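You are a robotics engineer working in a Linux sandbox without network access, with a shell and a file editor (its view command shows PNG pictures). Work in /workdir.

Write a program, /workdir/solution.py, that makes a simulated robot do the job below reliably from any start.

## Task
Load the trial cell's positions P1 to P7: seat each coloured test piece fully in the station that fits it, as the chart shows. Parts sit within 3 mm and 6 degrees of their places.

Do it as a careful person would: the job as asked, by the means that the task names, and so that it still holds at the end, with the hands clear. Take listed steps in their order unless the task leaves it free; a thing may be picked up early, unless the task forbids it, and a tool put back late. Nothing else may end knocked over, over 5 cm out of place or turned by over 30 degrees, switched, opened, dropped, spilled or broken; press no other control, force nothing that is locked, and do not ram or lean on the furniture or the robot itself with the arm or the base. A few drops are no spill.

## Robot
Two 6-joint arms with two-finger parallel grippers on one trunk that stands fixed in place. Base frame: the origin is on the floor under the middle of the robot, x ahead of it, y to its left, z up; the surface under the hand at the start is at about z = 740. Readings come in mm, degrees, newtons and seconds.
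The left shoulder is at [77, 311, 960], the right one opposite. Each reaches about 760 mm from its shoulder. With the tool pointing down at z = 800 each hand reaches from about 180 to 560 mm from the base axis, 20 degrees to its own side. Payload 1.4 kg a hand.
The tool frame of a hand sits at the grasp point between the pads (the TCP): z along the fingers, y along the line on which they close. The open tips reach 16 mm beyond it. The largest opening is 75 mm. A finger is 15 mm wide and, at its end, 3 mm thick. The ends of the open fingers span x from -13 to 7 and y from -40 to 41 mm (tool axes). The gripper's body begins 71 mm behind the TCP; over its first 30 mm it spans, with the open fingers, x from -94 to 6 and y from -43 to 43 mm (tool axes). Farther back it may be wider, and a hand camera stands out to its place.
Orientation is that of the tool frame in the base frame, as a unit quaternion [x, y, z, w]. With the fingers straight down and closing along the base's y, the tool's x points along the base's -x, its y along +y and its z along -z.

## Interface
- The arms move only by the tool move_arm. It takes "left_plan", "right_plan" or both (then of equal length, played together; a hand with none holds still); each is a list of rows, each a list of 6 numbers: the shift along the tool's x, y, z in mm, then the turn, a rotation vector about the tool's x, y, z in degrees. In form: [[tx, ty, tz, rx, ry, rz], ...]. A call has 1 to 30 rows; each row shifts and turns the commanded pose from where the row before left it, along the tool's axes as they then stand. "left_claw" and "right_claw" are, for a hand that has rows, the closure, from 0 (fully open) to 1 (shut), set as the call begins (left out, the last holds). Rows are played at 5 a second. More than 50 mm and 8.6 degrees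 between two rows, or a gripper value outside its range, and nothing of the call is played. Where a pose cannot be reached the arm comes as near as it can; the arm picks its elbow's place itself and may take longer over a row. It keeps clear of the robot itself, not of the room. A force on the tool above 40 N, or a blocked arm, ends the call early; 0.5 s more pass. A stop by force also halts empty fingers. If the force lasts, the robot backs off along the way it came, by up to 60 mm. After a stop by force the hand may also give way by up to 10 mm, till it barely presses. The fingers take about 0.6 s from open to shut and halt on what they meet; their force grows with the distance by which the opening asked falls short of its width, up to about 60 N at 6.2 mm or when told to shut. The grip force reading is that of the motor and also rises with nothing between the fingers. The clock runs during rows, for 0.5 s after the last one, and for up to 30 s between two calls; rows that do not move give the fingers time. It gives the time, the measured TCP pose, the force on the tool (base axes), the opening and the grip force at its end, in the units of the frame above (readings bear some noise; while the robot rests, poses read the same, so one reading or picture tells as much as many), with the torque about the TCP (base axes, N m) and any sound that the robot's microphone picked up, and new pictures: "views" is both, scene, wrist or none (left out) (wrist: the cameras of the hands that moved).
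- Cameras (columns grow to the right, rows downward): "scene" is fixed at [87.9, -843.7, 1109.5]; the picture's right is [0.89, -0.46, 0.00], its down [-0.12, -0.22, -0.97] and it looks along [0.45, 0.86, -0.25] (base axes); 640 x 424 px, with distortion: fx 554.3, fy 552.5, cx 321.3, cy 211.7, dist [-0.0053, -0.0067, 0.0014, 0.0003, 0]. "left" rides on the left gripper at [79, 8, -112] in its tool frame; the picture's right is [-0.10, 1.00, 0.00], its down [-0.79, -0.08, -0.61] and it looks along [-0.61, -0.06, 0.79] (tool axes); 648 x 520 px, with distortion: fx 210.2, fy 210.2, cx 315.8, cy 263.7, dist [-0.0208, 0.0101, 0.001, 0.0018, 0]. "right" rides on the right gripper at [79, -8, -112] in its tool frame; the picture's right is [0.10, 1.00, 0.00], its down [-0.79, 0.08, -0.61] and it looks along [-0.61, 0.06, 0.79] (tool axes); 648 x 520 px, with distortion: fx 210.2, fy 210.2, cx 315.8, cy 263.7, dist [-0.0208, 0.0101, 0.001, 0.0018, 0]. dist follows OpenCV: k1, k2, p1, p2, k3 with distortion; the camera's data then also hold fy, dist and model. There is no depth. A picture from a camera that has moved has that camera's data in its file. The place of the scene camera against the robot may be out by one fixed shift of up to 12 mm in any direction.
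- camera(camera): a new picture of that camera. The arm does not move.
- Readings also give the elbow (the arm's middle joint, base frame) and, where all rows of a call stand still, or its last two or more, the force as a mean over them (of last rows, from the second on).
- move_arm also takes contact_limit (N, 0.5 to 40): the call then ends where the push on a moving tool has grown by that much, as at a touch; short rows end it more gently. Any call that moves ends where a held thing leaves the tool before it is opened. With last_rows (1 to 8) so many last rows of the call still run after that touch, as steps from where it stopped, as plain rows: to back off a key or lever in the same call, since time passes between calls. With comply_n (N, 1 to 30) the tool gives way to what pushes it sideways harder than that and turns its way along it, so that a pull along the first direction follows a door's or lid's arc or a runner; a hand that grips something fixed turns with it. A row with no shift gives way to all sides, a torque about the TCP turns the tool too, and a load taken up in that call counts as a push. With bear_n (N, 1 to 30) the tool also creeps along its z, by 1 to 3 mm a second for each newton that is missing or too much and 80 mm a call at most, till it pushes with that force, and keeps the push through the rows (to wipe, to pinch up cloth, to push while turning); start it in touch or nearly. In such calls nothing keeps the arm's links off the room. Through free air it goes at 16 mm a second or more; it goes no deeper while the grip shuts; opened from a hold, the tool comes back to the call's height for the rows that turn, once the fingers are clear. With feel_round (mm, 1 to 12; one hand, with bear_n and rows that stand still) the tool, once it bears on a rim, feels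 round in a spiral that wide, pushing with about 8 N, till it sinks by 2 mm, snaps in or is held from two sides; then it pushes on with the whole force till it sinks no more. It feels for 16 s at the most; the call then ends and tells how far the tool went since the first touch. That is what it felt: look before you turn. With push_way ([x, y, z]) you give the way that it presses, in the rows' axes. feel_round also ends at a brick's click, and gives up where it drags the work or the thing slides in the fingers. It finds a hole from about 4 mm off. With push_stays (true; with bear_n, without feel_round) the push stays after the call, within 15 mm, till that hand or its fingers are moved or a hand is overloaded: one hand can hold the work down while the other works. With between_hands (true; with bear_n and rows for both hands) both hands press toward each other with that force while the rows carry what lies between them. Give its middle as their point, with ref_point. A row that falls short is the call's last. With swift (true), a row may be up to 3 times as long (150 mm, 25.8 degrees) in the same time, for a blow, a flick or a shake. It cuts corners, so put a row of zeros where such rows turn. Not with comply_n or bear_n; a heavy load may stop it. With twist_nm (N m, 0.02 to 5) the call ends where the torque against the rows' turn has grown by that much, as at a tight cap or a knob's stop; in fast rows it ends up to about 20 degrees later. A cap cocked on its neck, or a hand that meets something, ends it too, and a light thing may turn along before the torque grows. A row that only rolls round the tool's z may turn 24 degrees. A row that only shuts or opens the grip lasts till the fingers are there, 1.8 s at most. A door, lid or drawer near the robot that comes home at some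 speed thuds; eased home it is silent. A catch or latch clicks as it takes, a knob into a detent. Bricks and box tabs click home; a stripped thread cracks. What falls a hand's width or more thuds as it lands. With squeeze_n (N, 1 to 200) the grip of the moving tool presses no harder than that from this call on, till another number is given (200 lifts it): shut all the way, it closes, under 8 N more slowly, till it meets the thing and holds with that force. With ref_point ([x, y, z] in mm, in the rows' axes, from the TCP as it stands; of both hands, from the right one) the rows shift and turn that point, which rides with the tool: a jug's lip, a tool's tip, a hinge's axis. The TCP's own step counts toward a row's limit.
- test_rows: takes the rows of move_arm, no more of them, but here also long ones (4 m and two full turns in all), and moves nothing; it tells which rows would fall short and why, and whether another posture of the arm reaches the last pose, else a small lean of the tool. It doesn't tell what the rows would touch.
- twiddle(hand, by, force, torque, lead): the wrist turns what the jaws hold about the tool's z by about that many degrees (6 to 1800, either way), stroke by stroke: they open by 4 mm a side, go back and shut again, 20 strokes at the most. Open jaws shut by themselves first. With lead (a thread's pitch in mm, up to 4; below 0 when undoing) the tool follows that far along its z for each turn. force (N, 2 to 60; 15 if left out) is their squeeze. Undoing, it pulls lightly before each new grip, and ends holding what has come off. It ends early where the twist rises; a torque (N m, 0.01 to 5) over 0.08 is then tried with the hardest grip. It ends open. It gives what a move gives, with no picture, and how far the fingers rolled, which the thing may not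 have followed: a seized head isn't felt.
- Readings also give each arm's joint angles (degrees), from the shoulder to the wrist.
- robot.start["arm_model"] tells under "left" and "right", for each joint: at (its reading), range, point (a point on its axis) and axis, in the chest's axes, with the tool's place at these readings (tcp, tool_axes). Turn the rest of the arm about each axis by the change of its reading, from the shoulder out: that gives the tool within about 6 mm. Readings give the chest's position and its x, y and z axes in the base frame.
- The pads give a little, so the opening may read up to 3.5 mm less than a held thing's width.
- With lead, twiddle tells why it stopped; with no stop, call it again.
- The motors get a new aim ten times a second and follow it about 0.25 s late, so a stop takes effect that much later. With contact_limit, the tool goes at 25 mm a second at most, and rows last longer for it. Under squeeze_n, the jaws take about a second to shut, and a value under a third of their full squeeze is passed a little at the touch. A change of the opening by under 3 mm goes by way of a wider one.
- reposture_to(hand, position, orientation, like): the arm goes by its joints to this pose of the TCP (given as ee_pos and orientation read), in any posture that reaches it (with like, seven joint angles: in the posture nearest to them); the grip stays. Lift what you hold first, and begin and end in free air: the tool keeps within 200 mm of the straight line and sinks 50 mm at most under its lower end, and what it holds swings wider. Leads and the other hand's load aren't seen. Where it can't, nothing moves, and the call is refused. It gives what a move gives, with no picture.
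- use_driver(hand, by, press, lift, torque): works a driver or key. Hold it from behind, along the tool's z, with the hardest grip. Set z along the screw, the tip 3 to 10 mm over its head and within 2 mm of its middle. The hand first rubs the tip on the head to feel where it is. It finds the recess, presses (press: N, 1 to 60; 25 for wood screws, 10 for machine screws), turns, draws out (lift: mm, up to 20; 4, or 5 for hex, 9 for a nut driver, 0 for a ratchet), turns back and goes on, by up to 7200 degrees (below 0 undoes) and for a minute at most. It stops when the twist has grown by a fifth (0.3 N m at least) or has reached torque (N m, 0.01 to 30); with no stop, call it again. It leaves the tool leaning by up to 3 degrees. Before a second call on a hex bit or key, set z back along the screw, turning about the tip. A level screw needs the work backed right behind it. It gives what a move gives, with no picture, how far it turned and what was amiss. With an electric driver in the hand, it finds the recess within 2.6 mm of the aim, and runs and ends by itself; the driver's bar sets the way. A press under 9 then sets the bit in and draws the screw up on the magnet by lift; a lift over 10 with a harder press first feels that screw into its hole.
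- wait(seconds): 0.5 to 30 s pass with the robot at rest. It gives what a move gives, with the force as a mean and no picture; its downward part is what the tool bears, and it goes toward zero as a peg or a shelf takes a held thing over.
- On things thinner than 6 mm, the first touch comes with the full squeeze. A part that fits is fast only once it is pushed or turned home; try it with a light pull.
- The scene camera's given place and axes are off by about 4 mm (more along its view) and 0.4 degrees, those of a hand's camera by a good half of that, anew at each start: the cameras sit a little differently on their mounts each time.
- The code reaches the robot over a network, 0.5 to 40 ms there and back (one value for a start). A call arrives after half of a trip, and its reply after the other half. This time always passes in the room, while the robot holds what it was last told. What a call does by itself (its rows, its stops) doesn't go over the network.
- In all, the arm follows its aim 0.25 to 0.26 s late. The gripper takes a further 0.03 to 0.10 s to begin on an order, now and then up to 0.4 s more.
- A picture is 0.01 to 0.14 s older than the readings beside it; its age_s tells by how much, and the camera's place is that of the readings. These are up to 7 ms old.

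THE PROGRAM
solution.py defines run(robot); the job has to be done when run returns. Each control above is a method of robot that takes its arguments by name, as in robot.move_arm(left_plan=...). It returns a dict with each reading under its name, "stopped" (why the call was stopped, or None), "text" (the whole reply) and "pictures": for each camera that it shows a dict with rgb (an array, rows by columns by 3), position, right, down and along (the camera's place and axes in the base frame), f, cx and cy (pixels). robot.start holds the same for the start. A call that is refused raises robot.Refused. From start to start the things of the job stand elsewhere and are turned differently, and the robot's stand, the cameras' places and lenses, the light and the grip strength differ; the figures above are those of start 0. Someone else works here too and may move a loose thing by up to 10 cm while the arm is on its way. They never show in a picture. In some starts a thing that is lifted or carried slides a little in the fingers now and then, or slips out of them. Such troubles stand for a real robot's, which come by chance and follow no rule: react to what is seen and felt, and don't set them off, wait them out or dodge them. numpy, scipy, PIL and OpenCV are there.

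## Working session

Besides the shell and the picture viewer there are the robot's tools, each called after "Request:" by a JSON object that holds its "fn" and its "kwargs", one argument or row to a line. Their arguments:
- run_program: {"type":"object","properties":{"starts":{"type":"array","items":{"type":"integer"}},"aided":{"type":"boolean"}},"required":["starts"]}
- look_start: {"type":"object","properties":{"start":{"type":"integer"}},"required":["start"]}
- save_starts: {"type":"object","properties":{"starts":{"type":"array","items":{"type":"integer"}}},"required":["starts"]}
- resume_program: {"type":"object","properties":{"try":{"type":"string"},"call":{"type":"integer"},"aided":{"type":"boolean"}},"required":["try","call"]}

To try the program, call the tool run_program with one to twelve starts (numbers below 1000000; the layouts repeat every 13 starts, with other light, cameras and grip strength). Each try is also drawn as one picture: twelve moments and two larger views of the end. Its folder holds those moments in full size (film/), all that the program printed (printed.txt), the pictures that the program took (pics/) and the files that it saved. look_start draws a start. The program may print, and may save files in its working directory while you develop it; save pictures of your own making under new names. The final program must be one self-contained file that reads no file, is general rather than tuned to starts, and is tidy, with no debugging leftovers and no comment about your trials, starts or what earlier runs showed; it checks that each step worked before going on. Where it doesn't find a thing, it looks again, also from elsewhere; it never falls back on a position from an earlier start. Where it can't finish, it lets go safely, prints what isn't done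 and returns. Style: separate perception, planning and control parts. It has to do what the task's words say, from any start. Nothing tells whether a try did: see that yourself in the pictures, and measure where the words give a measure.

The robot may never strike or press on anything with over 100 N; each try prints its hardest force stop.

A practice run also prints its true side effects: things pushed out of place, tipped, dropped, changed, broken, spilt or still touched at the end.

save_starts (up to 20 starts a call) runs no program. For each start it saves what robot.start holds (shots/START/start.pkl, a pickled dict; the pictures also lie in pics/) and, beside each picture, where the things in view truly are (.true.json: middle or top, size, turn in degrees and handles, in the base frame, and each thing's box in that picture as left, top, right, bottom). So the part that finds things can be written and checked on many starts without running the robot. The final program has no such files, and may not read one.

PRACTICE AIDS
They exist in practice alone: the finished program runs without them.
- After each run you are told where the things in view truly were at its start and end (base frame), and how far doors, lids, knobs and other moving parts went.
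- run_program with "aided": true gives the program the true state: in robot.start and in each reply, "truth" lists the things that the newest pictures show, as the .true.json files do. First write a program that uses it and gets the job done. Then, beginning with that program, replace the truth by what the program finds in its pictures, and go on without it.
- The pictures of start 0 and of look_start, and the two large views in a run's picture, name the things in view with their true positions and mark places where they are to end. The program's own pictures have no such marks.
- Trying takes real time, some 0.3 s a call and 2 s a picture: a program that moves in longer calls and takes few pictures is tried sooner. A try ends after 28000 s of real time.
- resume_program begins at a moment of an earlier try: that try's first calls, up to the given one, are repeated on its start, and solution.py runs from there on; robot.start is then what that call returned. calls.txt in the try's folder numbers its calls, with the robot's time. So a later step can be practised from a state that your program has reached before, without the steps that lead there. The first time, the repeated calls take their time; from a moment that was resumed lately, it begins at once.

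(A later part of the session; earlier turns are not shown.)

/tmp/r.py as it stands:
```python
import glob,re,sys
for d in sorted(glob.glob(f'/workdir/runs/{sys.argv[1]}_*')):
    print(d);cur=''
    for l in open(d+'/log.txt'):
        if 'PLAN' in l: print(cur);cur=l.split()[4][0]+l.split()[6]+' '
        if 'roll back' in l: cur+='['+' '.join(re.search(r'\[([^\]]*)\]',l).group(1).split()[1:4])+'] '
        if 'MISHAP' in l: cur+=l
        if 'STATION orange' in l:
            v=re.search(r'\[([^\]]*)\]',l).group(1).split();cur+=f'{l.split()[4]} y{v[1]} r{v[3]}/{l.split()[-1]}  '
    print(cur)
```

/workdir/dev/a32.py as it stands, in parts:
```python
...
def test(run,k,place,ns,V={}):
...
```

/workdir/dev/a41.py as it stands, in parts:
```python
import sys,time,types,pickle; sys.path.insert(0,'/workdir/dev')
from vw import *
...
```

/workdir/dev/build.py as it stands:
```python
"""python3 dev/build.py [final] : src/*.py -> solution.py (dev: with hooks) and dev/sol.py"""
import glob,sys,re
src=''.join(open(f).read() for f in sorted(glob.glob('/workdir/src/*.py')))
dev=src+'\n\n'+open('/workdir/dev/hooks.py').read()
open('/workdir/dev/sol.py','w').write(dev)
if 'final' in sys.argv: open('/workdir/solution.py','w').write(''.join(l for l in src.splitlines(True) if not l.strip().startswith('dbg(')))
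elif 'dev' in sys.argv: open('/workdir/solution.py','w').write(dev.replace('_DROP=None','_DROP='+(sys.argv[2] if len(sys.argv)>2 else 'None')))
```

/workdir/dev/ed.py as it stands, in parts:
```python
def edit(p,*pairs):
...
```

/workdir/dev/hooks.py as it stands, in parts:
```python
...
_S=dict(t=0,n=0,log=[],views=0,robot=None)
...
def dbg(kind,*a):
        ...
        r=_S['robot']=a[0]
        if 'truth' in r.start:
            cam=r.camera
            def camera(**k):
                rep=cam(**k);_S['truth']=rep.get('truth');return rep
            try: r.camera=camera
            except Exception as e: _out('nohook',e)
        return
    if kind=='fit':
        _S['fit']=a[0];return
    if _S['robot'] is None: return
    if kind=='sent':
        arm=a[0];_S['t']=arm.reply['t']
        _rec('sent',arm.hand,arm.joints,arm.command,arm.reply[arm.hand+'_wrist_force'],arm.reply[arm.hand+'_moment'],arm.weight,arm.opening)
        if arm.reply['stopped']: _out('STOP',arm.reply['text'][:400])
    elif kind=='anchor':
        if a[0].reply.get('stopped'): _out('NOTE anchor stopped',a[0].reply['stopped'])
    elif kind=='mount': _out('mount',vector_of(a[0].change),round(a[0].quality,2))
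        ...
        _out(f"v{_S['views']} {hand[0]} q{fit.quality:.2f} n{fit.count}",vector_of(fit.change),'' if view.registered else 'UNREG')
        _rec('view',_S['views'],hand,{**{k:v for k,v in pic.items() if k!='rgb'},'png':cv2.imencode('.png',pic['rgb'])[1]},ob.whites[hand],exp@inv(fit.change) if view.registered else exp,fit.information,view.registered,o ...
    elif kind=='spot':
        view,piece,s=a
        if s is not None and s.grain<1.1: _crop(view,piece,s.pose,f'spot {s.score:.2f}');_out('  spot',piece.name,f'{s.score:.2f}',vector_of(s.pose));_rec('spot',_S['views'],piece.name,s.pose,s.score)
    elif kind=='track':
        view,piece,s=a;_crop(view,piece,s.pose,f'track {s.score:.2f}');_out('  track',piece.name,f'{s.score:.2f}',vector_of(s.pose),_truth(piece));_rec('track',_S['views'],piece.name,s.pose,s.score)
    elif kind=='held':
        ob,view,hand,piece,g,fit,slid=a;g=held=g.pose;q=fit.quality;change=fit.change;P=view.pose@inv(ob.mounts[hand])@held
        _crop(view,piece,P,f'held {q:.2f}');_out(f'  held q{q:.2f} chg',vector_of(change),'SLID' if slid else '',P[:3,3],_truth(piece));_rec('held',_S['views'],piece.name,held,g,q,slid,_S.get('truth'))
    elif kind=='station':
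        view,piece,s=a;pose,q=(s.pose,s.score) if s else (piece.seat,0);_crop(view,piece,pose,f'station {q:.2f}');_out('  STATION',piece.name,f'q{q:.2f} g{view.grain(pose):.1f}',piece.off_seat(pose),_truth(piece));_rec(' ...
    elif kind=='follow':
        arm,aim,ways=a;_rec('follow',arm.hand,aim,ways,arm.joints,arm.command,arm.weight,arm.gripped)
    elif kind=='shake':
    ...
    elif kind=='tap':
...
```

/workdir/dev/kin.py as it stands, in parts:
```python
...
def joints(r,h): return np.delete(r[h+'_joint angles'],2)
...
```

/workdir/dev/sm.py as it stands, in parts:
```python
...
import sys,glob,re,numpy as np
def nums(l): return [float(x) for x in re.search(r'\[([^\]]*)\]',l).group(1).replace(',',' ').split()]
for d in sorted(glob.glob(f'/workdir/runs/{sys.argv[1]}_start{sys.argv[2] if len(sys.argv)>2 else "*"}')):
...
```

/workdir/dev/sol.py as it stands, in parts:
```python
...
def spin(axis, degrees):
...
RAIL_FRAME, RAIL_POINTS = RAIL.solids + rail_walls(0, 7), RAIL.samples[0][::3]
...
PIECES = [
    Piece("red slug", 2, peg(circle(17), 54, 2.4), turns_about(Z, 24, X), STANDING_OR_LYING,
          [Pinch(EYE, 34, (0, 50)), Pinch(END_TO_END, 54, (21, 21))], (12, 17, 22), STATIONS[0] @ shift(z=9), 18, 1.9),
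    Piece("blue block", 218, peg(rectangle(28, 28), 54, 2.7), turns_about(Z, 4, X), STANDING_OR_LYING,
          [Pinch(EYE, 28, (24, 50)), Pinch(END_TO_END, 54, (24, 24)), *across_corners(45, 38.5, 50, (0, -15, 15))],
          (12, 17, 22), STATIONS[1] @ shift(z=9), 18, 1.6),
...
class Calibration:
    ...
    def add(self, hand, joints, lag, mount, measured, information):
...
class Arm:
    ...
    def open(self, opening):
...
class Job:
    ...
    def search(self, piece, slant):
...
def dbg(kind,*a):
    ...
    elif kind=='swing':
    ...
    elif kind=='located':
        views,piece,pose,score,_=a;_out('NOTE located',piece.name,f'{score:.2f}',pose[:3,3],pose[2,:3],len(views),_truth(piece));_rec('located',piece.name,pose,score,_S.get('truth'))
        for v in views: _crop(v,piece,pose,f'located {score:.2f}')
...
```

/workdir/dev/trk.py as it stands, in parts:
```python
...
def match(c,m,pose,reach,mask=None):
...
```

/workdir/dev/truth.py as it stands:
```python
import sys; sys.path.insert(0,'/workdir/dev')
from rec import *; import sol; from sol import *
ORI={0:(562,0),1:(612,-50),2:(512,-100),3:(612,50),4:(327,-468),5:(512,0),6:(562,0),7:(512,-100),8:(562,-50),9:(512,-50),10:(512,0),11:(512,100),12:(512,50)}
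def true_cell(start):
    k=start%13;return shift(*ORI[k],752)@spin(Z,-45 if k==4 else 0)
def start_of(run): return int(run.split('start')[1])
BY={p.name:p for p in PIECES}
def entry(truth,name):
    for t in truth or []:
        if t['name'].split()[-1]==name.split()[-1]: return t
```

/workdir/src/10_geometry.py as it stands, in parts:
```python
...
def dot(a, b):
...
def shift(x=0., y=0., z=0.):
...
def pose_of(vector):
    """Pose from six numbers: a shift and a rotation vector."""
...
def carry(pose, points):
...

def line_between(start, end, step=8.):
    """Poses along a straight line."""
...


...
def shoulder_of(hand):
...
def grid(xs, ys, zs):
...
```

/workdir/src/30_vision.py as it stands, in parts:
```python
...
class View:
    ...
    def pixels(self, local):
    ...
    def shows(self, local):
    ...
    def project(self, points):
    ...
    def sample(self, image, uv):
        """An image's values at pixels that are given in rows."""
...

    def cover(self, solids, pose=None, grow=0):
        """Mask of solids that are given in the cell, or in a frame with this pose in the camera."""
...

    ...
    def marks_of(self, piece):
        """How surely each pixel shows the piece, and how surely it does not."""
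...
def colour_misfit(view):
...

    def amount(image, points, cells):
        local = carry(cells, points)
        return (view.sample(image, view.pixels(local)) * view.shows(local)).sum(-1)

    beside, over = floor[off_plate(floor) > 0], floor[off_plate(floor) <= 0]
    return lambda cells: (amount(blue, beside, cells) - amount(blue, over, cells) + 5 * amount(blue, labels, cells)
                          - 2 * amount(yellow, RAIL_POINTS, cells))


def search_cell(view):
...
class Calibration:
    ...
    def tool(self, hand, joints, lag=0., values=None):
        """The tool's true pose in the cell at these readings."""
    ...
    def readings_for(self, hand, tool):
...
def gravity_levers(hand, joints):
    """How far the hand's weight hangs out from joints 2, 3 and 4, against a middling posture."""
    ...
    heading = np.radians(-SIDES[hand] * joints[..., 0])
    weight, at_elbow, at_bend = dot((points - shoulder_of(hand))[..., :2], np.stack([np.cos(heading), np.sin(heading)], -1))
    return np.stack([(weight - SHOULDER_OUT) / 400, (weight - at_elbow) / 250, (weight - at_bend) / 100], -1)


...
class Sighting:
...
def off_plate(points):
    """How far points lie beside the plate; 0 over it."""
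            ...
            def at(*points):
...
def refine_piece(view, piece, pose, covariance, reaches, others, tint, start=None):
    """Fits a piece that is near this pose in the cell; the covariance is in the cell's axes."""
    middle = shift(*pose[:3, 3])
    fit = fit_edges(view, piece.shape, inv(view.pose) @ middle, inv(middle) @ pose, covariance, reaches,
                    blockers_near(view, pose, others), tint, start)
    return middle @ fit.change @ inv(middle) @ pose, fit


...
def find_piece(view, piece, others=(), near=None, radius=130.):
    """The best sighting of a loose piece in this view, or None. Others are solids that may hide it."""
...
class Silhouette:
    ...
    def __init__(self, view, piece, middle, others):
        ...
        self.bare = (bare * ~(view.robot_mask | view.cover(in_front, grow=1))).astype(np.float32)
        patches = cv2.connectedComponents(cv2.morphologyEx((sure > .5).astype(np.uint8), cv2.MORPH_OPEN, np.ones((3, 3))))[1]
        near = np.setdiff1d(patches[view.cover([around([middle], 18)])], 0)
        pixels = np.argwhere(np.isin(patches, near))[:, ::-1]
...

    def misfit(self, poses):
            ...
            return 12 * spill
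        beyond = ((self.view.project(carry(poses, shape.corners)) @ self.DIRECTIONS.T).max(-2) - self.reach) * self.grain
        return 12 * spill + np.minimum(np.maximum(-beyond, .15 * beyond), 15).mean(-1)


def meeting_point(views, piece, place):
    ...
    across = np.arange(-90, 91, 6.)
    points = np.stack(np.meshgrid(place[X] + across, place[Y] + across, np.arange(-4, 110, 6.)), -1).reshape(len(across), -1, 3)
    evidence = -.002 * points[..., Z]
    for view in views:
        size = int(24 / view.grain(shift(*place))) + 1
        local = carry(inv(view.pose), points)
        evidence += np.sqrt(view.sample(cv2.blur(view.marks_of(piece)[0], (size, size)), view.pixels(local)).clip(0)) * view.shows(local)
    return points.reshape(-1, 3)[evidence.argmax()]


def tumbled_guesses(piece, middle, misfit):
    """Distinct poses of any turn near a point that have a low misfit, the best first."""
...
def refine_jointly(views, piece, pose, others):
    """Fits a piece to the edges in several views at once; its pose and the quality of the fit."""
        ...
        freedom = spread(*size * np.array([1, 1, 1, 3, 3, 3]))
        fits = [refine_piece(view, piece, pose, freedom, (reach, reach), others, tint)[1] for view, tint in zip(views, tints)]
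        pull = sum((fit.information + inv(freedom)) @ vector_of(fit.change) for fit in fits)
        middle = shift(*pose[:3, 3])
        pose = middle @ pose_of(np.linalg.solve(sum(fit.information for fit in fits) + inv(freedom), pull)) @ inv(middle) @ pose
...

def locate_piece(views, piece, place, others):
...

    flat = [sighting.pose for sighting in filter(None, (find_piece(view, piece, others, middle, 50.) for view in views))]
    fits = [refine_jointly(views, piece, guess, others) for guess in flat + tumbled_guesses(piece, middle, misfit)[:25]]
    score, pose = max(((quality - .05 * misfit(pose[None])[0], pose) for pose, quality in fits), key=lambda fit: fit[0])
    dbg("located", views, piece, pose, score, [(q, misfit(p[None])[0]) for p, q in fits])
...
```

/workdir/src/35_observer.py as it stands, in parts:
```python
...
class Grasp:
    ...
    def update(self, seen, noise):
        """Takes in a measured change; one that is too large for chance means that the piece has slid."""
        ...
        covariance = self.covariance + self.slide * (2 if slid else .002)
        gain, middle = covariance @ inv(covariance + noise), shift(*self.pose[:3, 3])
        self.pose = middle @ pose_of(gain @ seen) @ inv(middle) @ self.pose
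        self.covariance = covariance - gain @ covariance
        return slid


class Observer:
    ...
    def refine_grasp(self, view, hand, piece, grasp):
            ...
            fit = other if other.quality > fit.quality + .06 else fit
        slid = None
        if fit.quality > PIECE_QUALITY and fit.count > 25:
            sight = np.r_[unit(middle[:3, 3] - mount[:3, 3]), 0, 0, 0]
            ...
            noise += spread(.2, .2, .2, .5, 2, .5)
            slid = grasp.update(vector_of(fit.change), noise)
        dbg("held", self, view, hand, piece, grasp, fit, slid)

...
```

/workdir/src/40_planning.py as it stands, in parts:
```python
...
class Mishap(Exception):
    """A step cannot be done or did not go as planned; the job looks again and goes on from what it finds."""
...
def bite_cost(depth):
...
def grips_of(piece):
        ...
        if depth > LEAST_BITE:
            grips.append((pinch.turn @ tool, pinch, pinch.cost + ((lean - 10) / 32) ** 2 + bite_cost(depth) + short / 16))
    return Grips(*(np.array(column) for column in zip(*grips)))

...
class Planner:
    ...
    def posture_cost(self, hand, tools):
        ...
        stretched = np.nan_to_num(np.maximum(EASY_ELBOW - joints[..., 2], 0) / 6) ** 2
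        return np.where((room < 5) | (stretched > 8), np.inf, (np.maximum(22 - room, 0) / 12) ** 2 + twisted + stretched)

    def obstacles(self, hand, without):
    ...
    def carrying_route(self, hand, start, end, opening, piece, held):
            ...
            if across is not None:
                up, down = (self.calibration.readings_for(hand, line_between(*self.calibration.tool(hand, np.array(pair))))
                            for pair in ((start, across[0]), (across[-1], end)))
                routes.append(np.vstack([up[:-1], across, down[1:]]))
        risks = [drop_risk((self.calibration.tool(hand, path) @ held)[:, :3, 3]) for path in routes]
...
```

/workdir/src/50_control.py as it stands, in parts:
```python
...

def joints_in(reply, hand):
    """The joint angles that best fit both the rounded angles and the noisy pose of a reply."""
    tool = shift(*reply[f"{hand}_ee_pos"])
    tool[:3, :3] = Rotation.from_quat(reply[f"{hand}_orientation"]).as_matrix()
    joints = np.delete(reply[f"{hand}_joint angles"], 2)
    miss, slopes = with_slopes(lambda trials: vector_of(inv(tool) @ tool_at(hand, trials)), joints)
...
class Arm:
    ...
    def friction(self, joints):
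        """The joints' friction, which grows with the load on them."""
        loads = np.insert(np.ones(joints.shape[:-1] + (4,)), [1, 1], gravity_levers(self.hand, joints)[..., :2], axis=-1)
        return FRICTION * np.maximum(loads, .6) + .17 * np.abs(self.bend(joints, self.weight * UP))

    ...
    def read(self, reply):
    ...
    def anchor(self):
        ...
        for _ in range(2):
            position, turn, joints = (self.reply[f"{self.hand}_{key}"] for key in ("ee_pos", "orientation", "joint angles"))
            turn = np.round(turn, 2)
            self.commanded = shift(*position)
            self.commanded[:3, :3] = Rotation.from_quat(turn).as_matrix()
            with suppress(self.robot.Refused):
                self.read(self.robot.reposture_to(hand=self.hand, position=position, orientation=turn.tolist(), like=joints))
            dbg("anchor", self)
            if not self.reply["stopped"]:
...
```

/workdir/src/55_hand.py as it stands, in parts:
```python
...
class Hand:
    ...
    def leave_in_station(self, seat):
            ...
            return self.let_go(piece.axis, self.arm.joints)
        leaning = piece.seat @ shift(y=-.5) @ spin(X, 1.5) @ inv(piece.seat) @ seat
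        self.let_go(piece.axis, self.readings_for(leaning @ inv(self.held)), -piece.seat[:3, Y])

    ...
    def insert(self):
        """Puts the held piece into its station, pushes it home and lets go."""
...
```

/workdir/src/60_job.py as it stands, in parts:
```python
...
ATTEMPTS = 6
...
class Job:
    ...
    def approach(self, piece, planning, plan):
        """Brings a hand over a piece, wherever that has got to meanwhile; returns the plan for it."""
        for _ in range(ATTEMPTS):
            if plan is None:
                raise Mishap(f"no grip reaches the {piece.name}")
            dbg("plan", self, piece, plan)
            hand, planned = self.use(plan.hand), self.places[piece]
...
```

```bash
cd /workdir; python3 /tmp/r.py 026
```

```text
/workdir/runs/026_start33

l50 q0.94 y-0.4 r7.7/t8  q0.90 y0.2 r8.1/t8  q0.98 y-0.3 r8.9/t8  
r13 q0.88 y-0.5 r7.8/t8  q0.82 y-0.7 r0.3/t2  
r9 q0.83 y-0.5 r2./t2  q0.91 y-0.5 r2.9/t4  
r9 q0.86 y-0.4 r2.8/t4  q0.85 y-0.6 r1.1/t3  
r9 q0.86 y-0.4 r2.8/t3  q0.90 y-0.4 r2.6/t3  
r9 q0.85 y-0.5 r2.3/t3  q0.91 y-0.5 r3./t4  
r9 q0.88 y-0.5 r3.1/t4  q0.88 y-0.6 r2.1/t3  
r9 q0.84 y-0.6 r2.2/t3  q0.84 y-0.6 r1.1/t3  
r9 q0.83 y-0.5 r1.6/t3  q0.90 y-0.5 r2.7/t4  
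/workdir/runs/026_start35

r16 q0.90 y-0.2 r5./t5  q0.94 y0.3 r5.3/t5  q0.93 y-0.2 r6.1/t5  
r7 q0.88 y-0.4 r4.9/t5  q0.91 y-0.5 r0.4/t1  
r5 q0.92 y-0.4 r1.7/t1  q0.89 y-0.5 r0.7/t2  
r5 q0.91 y-0.5 r0.6/t2  q0.90 y-0.5 r0.7/t2  
r5 q0.91 y-0.5 r1./t2  q0.89 y-0.3 r3.2/t3  
r11 q0.82 y-0.3 r3.2/t3  q0.93 y-0.3 r3.2/t2  
r11 q0.86 y-0.5 r1.2/t2  q0.91 y-0.5 r4.2/t4  
r12 q0.89 y-0.8 r4.1/t4  q0.90 y-0.4 r2.4/t2  
r14 q0.91 y-0.5 r1.6/t2  q0.91 y0.2 r-2.3/t3  
/workdir/runs/026_start37

l20 q0.94 y-0.4 r0.8/t2  
l19 q0.93 y-0.3 r1.2/t2  q0.94 y-0.3 r2./t3  
l19 q0.91 y-0.3 r2.6/t3  q0.93 y-0.3 r1.9/t2  
l19 q0.92 y-0.3 r2./t2  q0.94 y-0.3 r3./t4  
l19 q0.92 y-0.4 r2.7/t4  q0.93 y-0.5 r2.4/t3  
l19 q0.91 y-0.5 r2.6/t3  q0.92 y-0.4 r2./t2  
l19 q0.91 y-0.4 r1.9/t2  q0.92 y-0.5 r1.6/t2  
l19 q0.93 y-0.5 r1.2/t2  q0.91 y-0.5 r1.8/t2  
/workdir/runs/026_start39

l50 q0.98 y-0.3 r1.3/t1  
l49 q0.97 y-0.3 r1.3/t1  q0.96 y-0.2 r1.2/t1  
l49 q0.96 y-0.2 r1.2/t1  q0.95 y-0.2 r1.6/t2  
l49 q0.95 y-0.1 r2.2/t2  q0.95 y-0.3 r6.6/t7  q0.91 y0.4 r8.8/t7  q0.87 y-0.2 r7./t7  
l50 q0.97 y-0.4 r6.6/t7  q0.97 y-0.4 r5.7/t6  q0.92 y0.4 r7.4/t6  q0.91 y-0.2 r6.3/t6  
l50 q0.95 y-0.5 r5.5/t6  q0.96 y-0.3 r1.5/t1  
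l49 q0.97 y-0.3 r1.4/t1  q0.97 y0.3 r-1.9/t1  
l49 q0.97 y0.3 r-1.9/t1  q0.95 y-0.4 r5.6/t5  q0.93 y0.4 r5.4/t5  q0.91 y-0.2 r4.5/t5  
```

```bash
cd /workdir && cat > /tmp/e.py <<'EOF'
import sys; sys.path.insert(0,'/workdir/dev')
from ed import *
edit('src/55_hand.py',('spin(X, 1.5) @ inv(piece.seat)','spin(X, 1.2) @ inv(piece.seat)'),('-piece.seat[:3, Y])','-2 * piece.seat[:3, Y])'))
EOF
python3 /tmp/e.py; cat > dev/lint.py <<'EOF'
"""checks the final text: long lines, unused names"""
import ast,glob,re,collections
src=''.join(l for f in sorted(glob.glob('/workdir/src/*.py')) for l in open(f) if not l.strip().startswith('dbg('))
for f in sorted(glob.glob('/workdir/src/*.py')):
    for n,l in enumerate(open(f),1):
        if len(l.rstrip('\n'))>120 and 'dbg(' not in l: print('LONG',f[-14:],n,len(l)-1,l.strip()[:60])
t=ast.parse(src);loads=collections.Counter()
for n in ast.walk(t):
    if isinstance(n,ast.Name) and isinstance(n.ctx,ast.Load): loads[n.id]+=1
    if isinstance(n,ast.Attribute) and isinstance(n.ctx,ast.Load): loads[n.attr]+=1
for n in ast.walk(t):
    if isinstance(n,(ast.FunctionDef,ast.ClassDef)) and not loads[n.name] and not n.name.startswith('__'): print('unused def',n.name)
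    if isinstance(n,ast.Attribute) and isinstance(n.ctx,ast.Store) and not loads[n.attr]: print('unused attr',n.attr)
    if isinstance(n,(ast.Import,ast.ImportFrom)):
        for a in n.names:
            if not loads[a.asname or a.name]: print('unused import',a.name)
    if isinstance(n,ast.FunctionDef):
        ld={x.id for x in ast.walk(n) if isinstance(x,ast.Name) and isinstance(x.ctx,ast.Load)}
        st={x.id for x in ast.walk(n) if isinstance(x,ast.Name) and isinstance(x.ctx,ast.Store)}|{a.arg for a in n.args.args}
        for v in st-ld-{'_','self'}: print('unused local',n.name,v)
for n in t.body:
    if isinstance(n,ast.Assign):
        for x in ast.walk(n):
            if isinstance(x,ast.Name) and isinstance(x.ctx,ast.Store) and not loads[x.id]: print('unused global',x.id)
import builtins
defined=set(dir(builtins))
for n in ast.walk(t):
    if isinstance(n,ast.Name) and isinstance(n.ctx,ast.Store): defined.add(n.id)
    elif isinstance(n,(ast.FunctionDef,ast.ClassDef)): defined.add(n.name)
    elif isinstance(n,ast.arg): defined.add(n.arg)
    elif isinstance(n,ast.alias): defined.add(n.asname or n.name)
    elif isinstance(n,ast.ExceptHandler): defined.add(n.name)
for n in ast.walk(t):
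    if isinstance(n,ast.Name) and n.id not in defined: print('UNDEFINED',n.id,n.lineno)
print(src.count('\n'),'lines')
EOF
python3 dev/lint.py
```

```text
LONG c/30_vision.py 379 124 weight, at_elbow, at_bend = dot((points - shoulder_of(hand))
LONG c/30_vision.py 554 125 patches = cv2.connectedComponents(cv2.morphologyEx((sure > .
LONG c/30_vision.py 566 121 beyond = ((self.view.project(carry(poses, shape.corners)) @ 
LONG c/30_vision.py 573 128 points = np.stack(np.meshgrid(place[X] + across, place[Y] + 
LONG c/30_vision.py 578 137 evidence += np.sqrt(view.sample(cv2.blur(view.marks_of(piece
LONG c/30_vision.py 598 126 fits = [refine_piece(view, piece, pose, freedom, (reach, rea
LONG c/30_vision.py 601 128 pose = middle @ pose_of(np.linalg.solve(sum(fit.information 
LONG c/30_vision.py 615 121 flat = [sighting.pose for sighting in filter(None, (find_pie
LONG 40_planning.py 47 122 grips.append((pinch.turn @ tool, pinch, pinch.cost + ((lean 
LONG 40_planning.py 174 121 return np.where((room < 5) | (stretched > 8), np.inf, (np.ma
LONG 40_planning.py 449 123 up, down = (self.calibration.readings_for(hand, line_between
LONG /50_control.py 56 121 loads = np.insert(np.ones(joints.shape[:-1] + (4,)), [1, 1],
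LONG /50_control.py 72 124 position, turn, joints = (self.reply[f"{self.hand}_{key}"] f
LONG /50_control.py 77 125 self.read(self.robot.reposture_to(hand=self.hand, position=p
unused local refine_grasp slid
2531 lines
```

```bash
cd /workdir && cat > /tmp/e.py <<'EOF'
import sys; sys.path.insert(0,'/workdir/dev')
from ed import *
edit('src/30_vision.py',
('''    weight, at_elbow, at_bend = dot((points - shoulder_of(hand))[..., :2], np.stack([np.cos(heading), np.sin(heading)], -1))
''','''    outward = np.stack([np.cos(heading), np.sin(heading)], -1)
    weight, at_elbow, at_bend = dot((points - shoulder_of(hand))[..., :2], outward)
'''),
('''        patches = cv2.connectedComponents(cv2.morphologyEx((sure > .5).astype(np.uint8), cv2.MORPH_OPEN, np.ones((3, 3))))[1]
''','''        coloured = cv2.morphologyEx((sure > .5).astype(np.uint8), cv2.MORPH_OPEN, np.ones((3, 3)))
        patches = cv2.connectedComponents(coloured)[1]
'''),
('''        beyond = ((self.view.project(carry(poses, shape.corners)) @ self.DIRECTIONS.T).max(-2) - self.reach) * self.grain
''','''        reach = (self.view.project(carry(poses, shape.corners)) @ self.DIRECTIONS.T).max(-2)
        beyond = (reach - self.reach) * self.grain
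'''),
('''    points = np.stack(np.meshgrid(place[X] + across, place[Y] + across, np.arange(-4, 110, 6.)), -1).reshape(len(across), -1, 3)
''','''    points = grid(place[X] + across, place[Y] + across, np.arange(-4, 110, 6.))
'''),
('''        local = carry(inv(view.pose), points)
        evidence += np.sqrt(view.sample(cv2.blur(view.marks_of(piece)[0], (size, size)), view.pixels(local)).clip(0)) * view.shows(local)
    return points.reshape(-1, 3)[evidence.argmax()]
''','''        evidence += np.sqrt(view.at(cv2.blur(view.marks_of(piece)[0], (size, size)), inv(view.pose), points).clip(0))
    return points[evidence.argmax()]
'''),
('''        fits = [refine_piece(view, piece, pose, freedom, (reach, reach), others, tint)[1] for view, tint in zip(views, tints)]
''','''        fits = [refine_piece(view, piece, pose, freedom, (reach, reach), others, tint)[1]
                for view, tint in zip(views, tints)]
'''),
('''        middle = shift(*pose[:3, 3])
        pose = middle @ pose_of(np.linalg.solve(sum(fit.information for fit in fits) + inv(freedom), pull)) @ inv(middle) @ pose
''','''        pose = changed(pose, pose_of(np.linalg.solve(sum(fit.information for fit in fits) + inv(freedom), pull)))
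'''),
('''    return middle @ fit.change @ inv(middle) @ pose, fit
''','''    return changed(pose, fit.change), fit
'''),
('''    flat = [sighting.pose for sighting in filter(None, (find_piece(view, piece, others, middle, 50.) for view in views))]
    fits = [refine_jointly(views, piece, guess, others) for guess in flat + tumbled_guesses(piece, middle, misfit)[:25]]
''','''    flat = filter(None, (find_piece(view, piece, others, middle, 50.) for view in views))
    guesses = [sighting.pose for sighting in flat] + tumbled_guesses(piece, middle, misfit)[:25]
    fits = [refine_jointly(views, piece, guess, others) for guess in guesses]
'''),
('''    def cover(self, solids''','''    def at(self, image, pose, points):
        """An image's values at points of a frame that has this pose in the camera; 0 out of view."""
        local = carry(pose, points)
        return self.sample(image, self.pixels(local)) * self.shows(local)

    def cover(self, solids'''),
('''
    def amount(image, points, cells):
        local = carry(cells, points)
        return (view.sample(image, view.pixels(local)) * view.shows(local)).sum(-1)

    beside, over = floor[off_plate(floor) > 0], floor[off_plate(floor) <= 0]
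    return lambda cells: (amount(blue, beside, cells) - amount(blue, over, cells) + 5 * amount(blue, labels, cells)
                          - 2 * amount(yellow, RAIL_POINTS, cells))
''','''    beside = off_plate(floor) > 0
    terms = (blue, floor[beside], 1), (blue, floor[~beside], -1), (blue, labels, 5), (yellow, RAIL_POINTS, -2)
    return lambda cells: sum(weight * view.at(image, cells, points).sum(-1) for image, points, weight in terms)
'''))
edit('src/10_geometry.py',('''def line_between(''','''def changed(pose, change):
    """The pose shifted, and turned about its own origin, by a change in the outer frame's axes."""
    middle = shift(*pose[:3, 3])
    return middle @ change @ inv(middle) @ pose


def line_between('''))
edit('src/35_observer.py',('''        gain, middle = covariance @ inv(covariance + noise), shift(*self.pose[:3, 3])
        self.pose = middle @ pose_of(gain @ seen) @ inv(middle) @ self.pose
        self.covariance = covariance - gain @ covariance
        return slid
''','''        gain = covariance @ inv(covariance + noise)
        self.pose, self.covariance = changed(self.pose, pose_of(gain @ seen)), covariance - gain @ covariance
        dbg("slid", slid)
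'''),('''        slid = None
''',''),('slid = grasp.update(','grasp.update('),('piece, grasp, fit, slid)','piece, grasp, fit)'))
edit('dev/hooks.py',("ob,view,hand,piece,g,fit,slid=a;","ob,view,hand,piece,g,fit=a;slid=_S.pop('slid',None);"),
("""    if kind=='fit':
        _S['fit']=a[0];return""","""    if kind in('fit','slid'):
        _S[kind]=a[0];return"""))
edit('src/40_planning.py',
('''            grips.append((pinch.turn @ tool, pinch, pinch.cost + ((lean - 10) / 32) ** 2 + bite_cost(depth) + short / 16))
''','''            cost = pinch.cost + ((lean - 10) / 32) ** 2 + bite_cost(depth) + short / 16
            grips.append((pinch.turn @ tool, pinch, cost))
'''),
('''        return np.where((room < 5) | (stretched > 8), np.inf, (np.maximum(22 - room, 0) / 12) ** 2 + twisted + stretched)
''','''        cramped = (np.maximum(22 - room, 0) / 12) ** 2
        return np.where((room < 5) | (stretched > 8), np.inf, cramped + twisted + stretched)
'''),
('''                up, down = (self.calibration.readings_for(hand, line_between(*self.calibration.tool(hand, np.array(pair))))
                            for pair in ((start, across[0]), (across[-1], end)))
''','''                ends = self.calibration.tool(hand, np.array([[start, across[0]], [across[-1], end]]))
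                up, down = (self.calibration.readings_for(hand, line_between(*pair)) for pair in ends)
'''))
edit('src/50_control.py',
('''        loads = np.insert(np.ones(joints.shape[:-1] + (4,)), [1, 1], gravity_levers(self.hand, joints)[..., :2], axis=-1)
''','''        loads = np.ones(joints.shape)
        loads[..., 1:3] = gravity_levers(self.hand, joints)[..., :2]
'''),
('''            position, turn, joints = (self.reply[f"{self.hand}_{key}"] for key in ("ee_pos", "orientation", "joint angles"))
            turn = np.round(turn, 2)
            self.commanded = shift(*position)
            self.commanded[:3, :3] = Rotation.from_quat(turn).as_matrix()
            with suppress(self.robot.Refused):
                self.read(self.robot.reposture_to(hand=self.hand, position=position, orientation=turn.tolist(), like=joints))
''','''            position, joints = self.reply[f"{self.hand}_ee_pos"], self.reply[f"{self.hand}_joint angles"]
            turn = np.round(self.reply[f"{self.hand}_orientation"], 2).tolist()
            self.commanded = pose_from(position, turn)
            with suppress(self.robot.Refused):
                self.read(self.robot.reposture_to(hand=self.hand, position=position, orientation=turn, like=joints))
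'''),
('''def joints_in(reply, hand):''','''def pose_from(position, quaternion):
    return pose_of(np.r_[position, Rotation.from_quat(quaternion).as_rotvec(degrees=True)])


def joints_in(reply, hand):'''),
('''    tool = shift(*reply[f"{hand}_ee_pos"])
    tool[:3, :3] = Rotation.from_quat(reply[f"{hand}_orientation"]).as_matrix()
''','''    tool = pose_from(reply[f"{hand}_ee_pos"], reply[f"{hand}_orientation"])
'''))
edit('src/60_job.py',('''        for _ in range(ATTEMPTS):
            if plan is None:
                raise Mishap(f"no grip reaches the {piece.name}")
''','''        for _ in range(ATTEMPTS):
            if plan is None:
                raise Mishap(f"no grip reaches the {piece.name} where it now is")
'''))
EOF
python3 /tmp/e.py; python3 dev/lint.py; python3 dev/build.py; export OPENBLAS_NUM_THREADS=1;  python3 dev/replay.py 023_start39 4; head -30 dev/a32.py
```

```text
2542 lines
1 l q0.80 n2002 [-54.2 -88.3 -67.7  -4.7   7.1  -8.9] sd [40.9 35.4 29.5  3.8  4.2  4.7] True 0.6s
2 r q0.91 n842 [-12.6  23.2   6.3   2.9  -0.3  -2.7] sd [13.7 18.1 19.4  4.2  3.4  3.7] True 0.6s
3 l q0.86 n2305 [-26.   -6.8  -9.6  -0.5  -0.7  -1.3] sd [11.1  4.3  6.3  0.7  0.6  0.9] True 0.7s
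4 l q0.84 n2413 [-0.4 -1.  -0.2  0.1  0.  -0.3] sd [1.8 2.1 1.9 0.4 0.3 0.4] True 0.1s
[563.3 -24.3 740.4  -0.1   0.7  -2. ] [ 1.3  0.3  0.1 -4.2 -2.8  1.8  0.5  0.4  0. ] [-3.7  1.8 -0.1  1.7  0.9 -2.6  0.6  0.2  0.4]
"""locate on recorded views: run piece x y views.."""
import sys,time; sys.path.insert(0,'/workdir/dev')
from vw import *
from truth import true_cell,start_of,entry
np.set_printoptions(precision=1,suppress=True,linewidth=200)
def crop(v,p,P):
    im=draw(v,[(p.shape,P,(0,255,0) if p.hue!=135 else (255,0,0))],3);uv=(v.project(P[None,:3,3])[0]*3).astype(int)
    return cv2.getRectSubPix(im,(220,220),tuple(map(float,uv)))
def test(run,k,place,ns,V={}):
    if run not in V: V[run]=views(run)
    D=[V[run][n] for n in ns];vs=[make(d) for d in D];p=PIECES[k];t=time.time();got=[]
    sol.dbg=lambda kind,*a: got.extend(a[4]) if kind=='located' else None
    s=locate_piece(vs,p,np.array([*place,0.]),solids_of(D[-1]['places'],p))
    print(run,p.name,ns,s and (s.pose[:3,3],s.pose[2,:3],round(s.score,2)),' '.join('%.2f/%.1f'%x for x in sorted(got,key=lambda x:.05*x[1]-x[0])[:9]),f'{time.time()-t:.0f}s',flush=True)
    P=s.pose if s else shift(*place,10)
    return np.hstack([crop(v,p,P) for v in vs]+[np.zeros((220,220,3),np.uint8)]*(3-len(vs)))
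if __name__=='__main__':
    ims=[test(*a) for a in eval(sys.argv[1])]
    if len(ims)%2: ims.append(ims[0]*0)
    cv2.imwrite('/workdir/v/g.png',np.vstack([np.hstack(ims[i:i+2]) for i in range(0,len(ims),2)])[...,::-1])
```

```bash
cd /workdir && cat > dev/a42.py <<'EOF'
import sys; sys.path.insert(0,'/workdir/dev')
from a32 import *
import re
cases=[]
for run in ('022_start5','022_start6','022_start10','022_start12'):
    vs=[]
    for l in open(f'/workdir/runs/{run}/log.txt'):
        m=re.match(r'\s*[\d.]+ v(\d+) ',l)
        if m: vs.append(int(m.group(1)))
        if 'NOTE located' in l:
            w=l.split();k=[p.name for p in PIECES].index(w[3]+' '+w[4]);pos=[float(x) for x in re.search(r'\[([^\]]*)\]',l).group(1).split()]
            cases.append((run,k,pos[:2],vs[-3:],l.strip()))
for c in cases[::2]: print(c[4]);test(*c[:4])
EOF
OPENBLAS_NUM_THREADS=1 python3 dev/a42.py
```

```text
310.4 NOTE located blue block 0.78 [-109.6  -26.3    2. ] [-0. -1. -0.] 3 T[402.0, -26.0, 754.0] y72.0 t90
022_start5 blue block [34, 35, 36] (array([-109.7,  -26.3,    2. ]), array([-1., -0.,  0.]), np.float64(0.77)) 0.79/0.3 0.79/0.3 0.78/0.3 0.78/0.3 0.78/0.3 0.78/0.4 0.78/0.4 0.78/0.3 0.78/0.3 2s
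572.7 NOTE located yellow plug 0.62 [-93.2  51.4   7.9] [-0.  -1.   0.3] 3 T[418.0, 51.0, 760.0] y-96.0 t105
022_start5 yellow plug [68, 69, 70] (array([-93.3,  51.4,   7.9]), array([0. , 1. , 0.3]), np.float64(0.61)) 0.71/1.8 0.70/2.0 0.70/1.8 0.70/1.9 0.68/1.9 0.58/3.0 2s
1007.3 NOTE located purple key 0.57 [41.4 37.4 19.3] [ 0.   0.8 -0.5] 3 T[554.0, 37.0, 771.0] y76.0 t124
022_start5 purple key [121, 122, 123] (array([40.8, 37.2, 19.7]), array([-0. ,  0.8, -0.5]), np.float64(0.55)) 0.63/1.7 0.59/2.1 0.52/2.9 0.51/2.9 0.51/2.8 0.51/2.9 0.47/2.9 0.44/3.0 0.43/2.9 3s
1103.3 NOTE located purple key 0.56 [41.8 37.2 19.6] [ 0.   0.8 -0.6] 3 T[554.0, 37.0, 771.0] y76.0 t124
022_start5 purple key [131, 132, 133] (array([41.8, 37.2, 19.6]), array([ 0. ,  0.8, -0.6]), np.float64(0.55)) 0.62/1.5 0.62/1.5 0.62/1.5 0.60/1.9 0.60/1.9 1s
1223.3 NOTE located purple key 0.71 [41.  38.6 20.8] [-0.5 -0.9  0.1] 3 T[554.0, 37.0, 771.0] y76.0 t124
022_start5 purple key [143, 144, 145] (array([41. , 38.6, 20.8]), array([0.5, 0.9, 0.1]), np.float64(0.71)) 0.78/1.3 0.76/1.3 0.77/1.5 0.76/1.5 0.74/1.3 0.76/1.6 0.72/1.2 0.70/1.4 0.72/1.8 2s
1334.4 NOTE located purple key 0.62 [42.3 37.6 18.7] [-0.  -0.8 -0.5] 3 T[554.0, 37.0, 771.0] y76.0 t124
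022_start5 purple key [155, 156, 157] (array([42.3, 37.6, 18.7]), array([ 0. , -0.8,  0.5]), np.float64(0.63)) 0.67/0.8 0.67/0.8 0.59/1.1 0.53/1.1 0.53/1.1 0.50/1.0 0.33/2.7 0.33/2.8 0.31/3.0 2s
1441.1 NOTE located purple key 0.57 [41.5 36.9 20. ] [-0.  -0.8 -0.6] 3 T[554.0, 37.0, 771.0] y76.0 t124
022_start5 purple key [165, 166, 167] (array([41.5, 36.9, 19.9]), array([-0. , -0.8, -0.6]), np.float64(0.58)) 0.66/1.6 0.64/1.6 0.57/2.1 0.57/2.1 0.57/2.1 0.52/2.2 0.48/2.0 0.21/5.9 0.22/6.6 2s
1561.2 NOTE located purple key 0.71 [41.7 37.9 19.8] [-0.  -0.8 -0.5] 3 T[554.0, 37.0, 771.0] y76.0 t124
022_start5 purple key [177, 178, 179] (array([41.7, 37.9, 19.8]), array([-0. , -0.8, -0.5]), np.float64(0.72)) 0.78/1.3 0.77/1.3 0.76/1.4 0.73/1.4 0.74/1.6 0.69/1.3 0.72/2.0 0.70/1.5 0.50/3.0 2s
1672.1 NOTE located purple key 0.63 [42.3 37.4 18.9] [-0.   0.8  0.5] 3 T[554.0, 37.0, 771.0] y76.0 t124
022_start5 purple key [189, 190, 191] (array([42.3, 37.5, 18.8]), array([ 0. , -0.8,  0.5]), np.float64(0.63)) 0.67/0.8 0.62/1.9 0.53/1.0 0.53/1.0 0.41/1.5 0.33/2.6 0.32/2.7 0.29/2.5 0.31/2.8 2s
1834.6 NOTE located white link 0.81 [  -0.3 -222.7   10.7] [0. 0. 1.] 3 T[511.0, -223.0, 763.0] y26.0 t0
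022_start5 white link [205, 206, 207] (array([  -0.3, -222.7,   10.7]), array([0., 0., 1.]), np.float64(0.81)) 0.84/0.8 0.84/0.8 0.84/0.8 0.84/0.8 0.49/0.7 0.38/0.9 0.33/1.0 0.27/0.9 0.27/0.8 3s
643.5 NOTE located yellow plug 0.64 [-47.   37.1  27.6] [-0.  0. -1.] 3
022_start6 yellow plug [84, 85, 86] (array([-47. ,  37.1,  27.6]), array([ 0.,  0., -1.]), np.float64(0.57)) 0.68/2.2 0.65/2.2 0.65/2.3 0.64/2.3 0.63/2.3 0.63/2.3 0.62/2.4 0.32/4.5 0.29/4.1 2s
1135.4 NOTE located purple key 0.73 [  36.9 -204.6    7.9] [-0.  1.  0.] 3
022_start6 purple key [149, 150, 151] (array([  36.9, -204.6,    8. ]), array([-0.,  1.,  0.]), np.float64(0.67)) 0.77/2.0 0.77/2.1 0.77/2.1 0.77/2.1 0.58/2.3 0.54/3.0 0.42/4.2 2s
371.8 NOTE located green bush 0.76 [-45.3  29.7  21.3] [-0.  0.  1.] 3
022_start10 green bush [47, 48, 49] (array([-45.3,  29.7,  21.3]), array([-0.,  0.,  1.]), np.float64(0.76)) 0.84/1.6 0.84/1.6 0.83/1.6 0.83/1.5 0.83/1.6 0.33/3.1 0.34/3.5 0.35/3.8 0.32/4.6 4s
243.7 NOTE located blue block 0.76 [ 57.1 172.   13.8] [ 1.  0. -0.] 3 T[569.0, 222.0, 766.0] y-16.0 t90
022_start12 blue block [32, 33, 34] (array([ 57.1, 172. ,  13.8]), array([-1., -0., -0.]), np.float64(0.76)) 0.82/1.2 0.82/1.2 0.81/1.1 0.81/1.2 0.81/1.2 0.72/1.3 0.71/1.3 0.70/1.4 0.70/1.4 3s
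686.0 NOTE located yellow plug 0.74 [53.4 72.1 12.8] [-0.9  0.5 -0. ] 3 T[565.0, 123.0, 765.0] y-25.0 t90
022_start12 yellow plug [88, 89, 90] (array([53.4, 72.1, 12.8]), array([-0., -1.,  0.]), np.float64(0.74)) 0.80/1.1 0.80/1.1 0.79/1.1 0.79/1.1 0.79/1.1 0.79/1.1 0.74/1.1 0.72/1.2 0.74/1.8 3s
741.8 NOTE located yellow plug 0.80 [53.3 72.3 12.8] [-0.  1. -0.] 3 T[565.0, 123.0, 765.0] y-25.0 t90
022_start12 yellow plug [96, 97, 98] (array([53.2, 72.4, 12.8]), array([-0.,  1., -0.]), np.float64(0.8)) 0.85/1.0 0.85/1.0 0.85/1.0 0.85/1.0 0.85/1.0 0.85/1.0 0.84/1.0 0.84/1.0 0.84/1.0 2s
```

```bash
cd /workdir && python3 dev/build.py dev && rm -rf src_027 && cp -r src src_027
```

```text
(no output)
```

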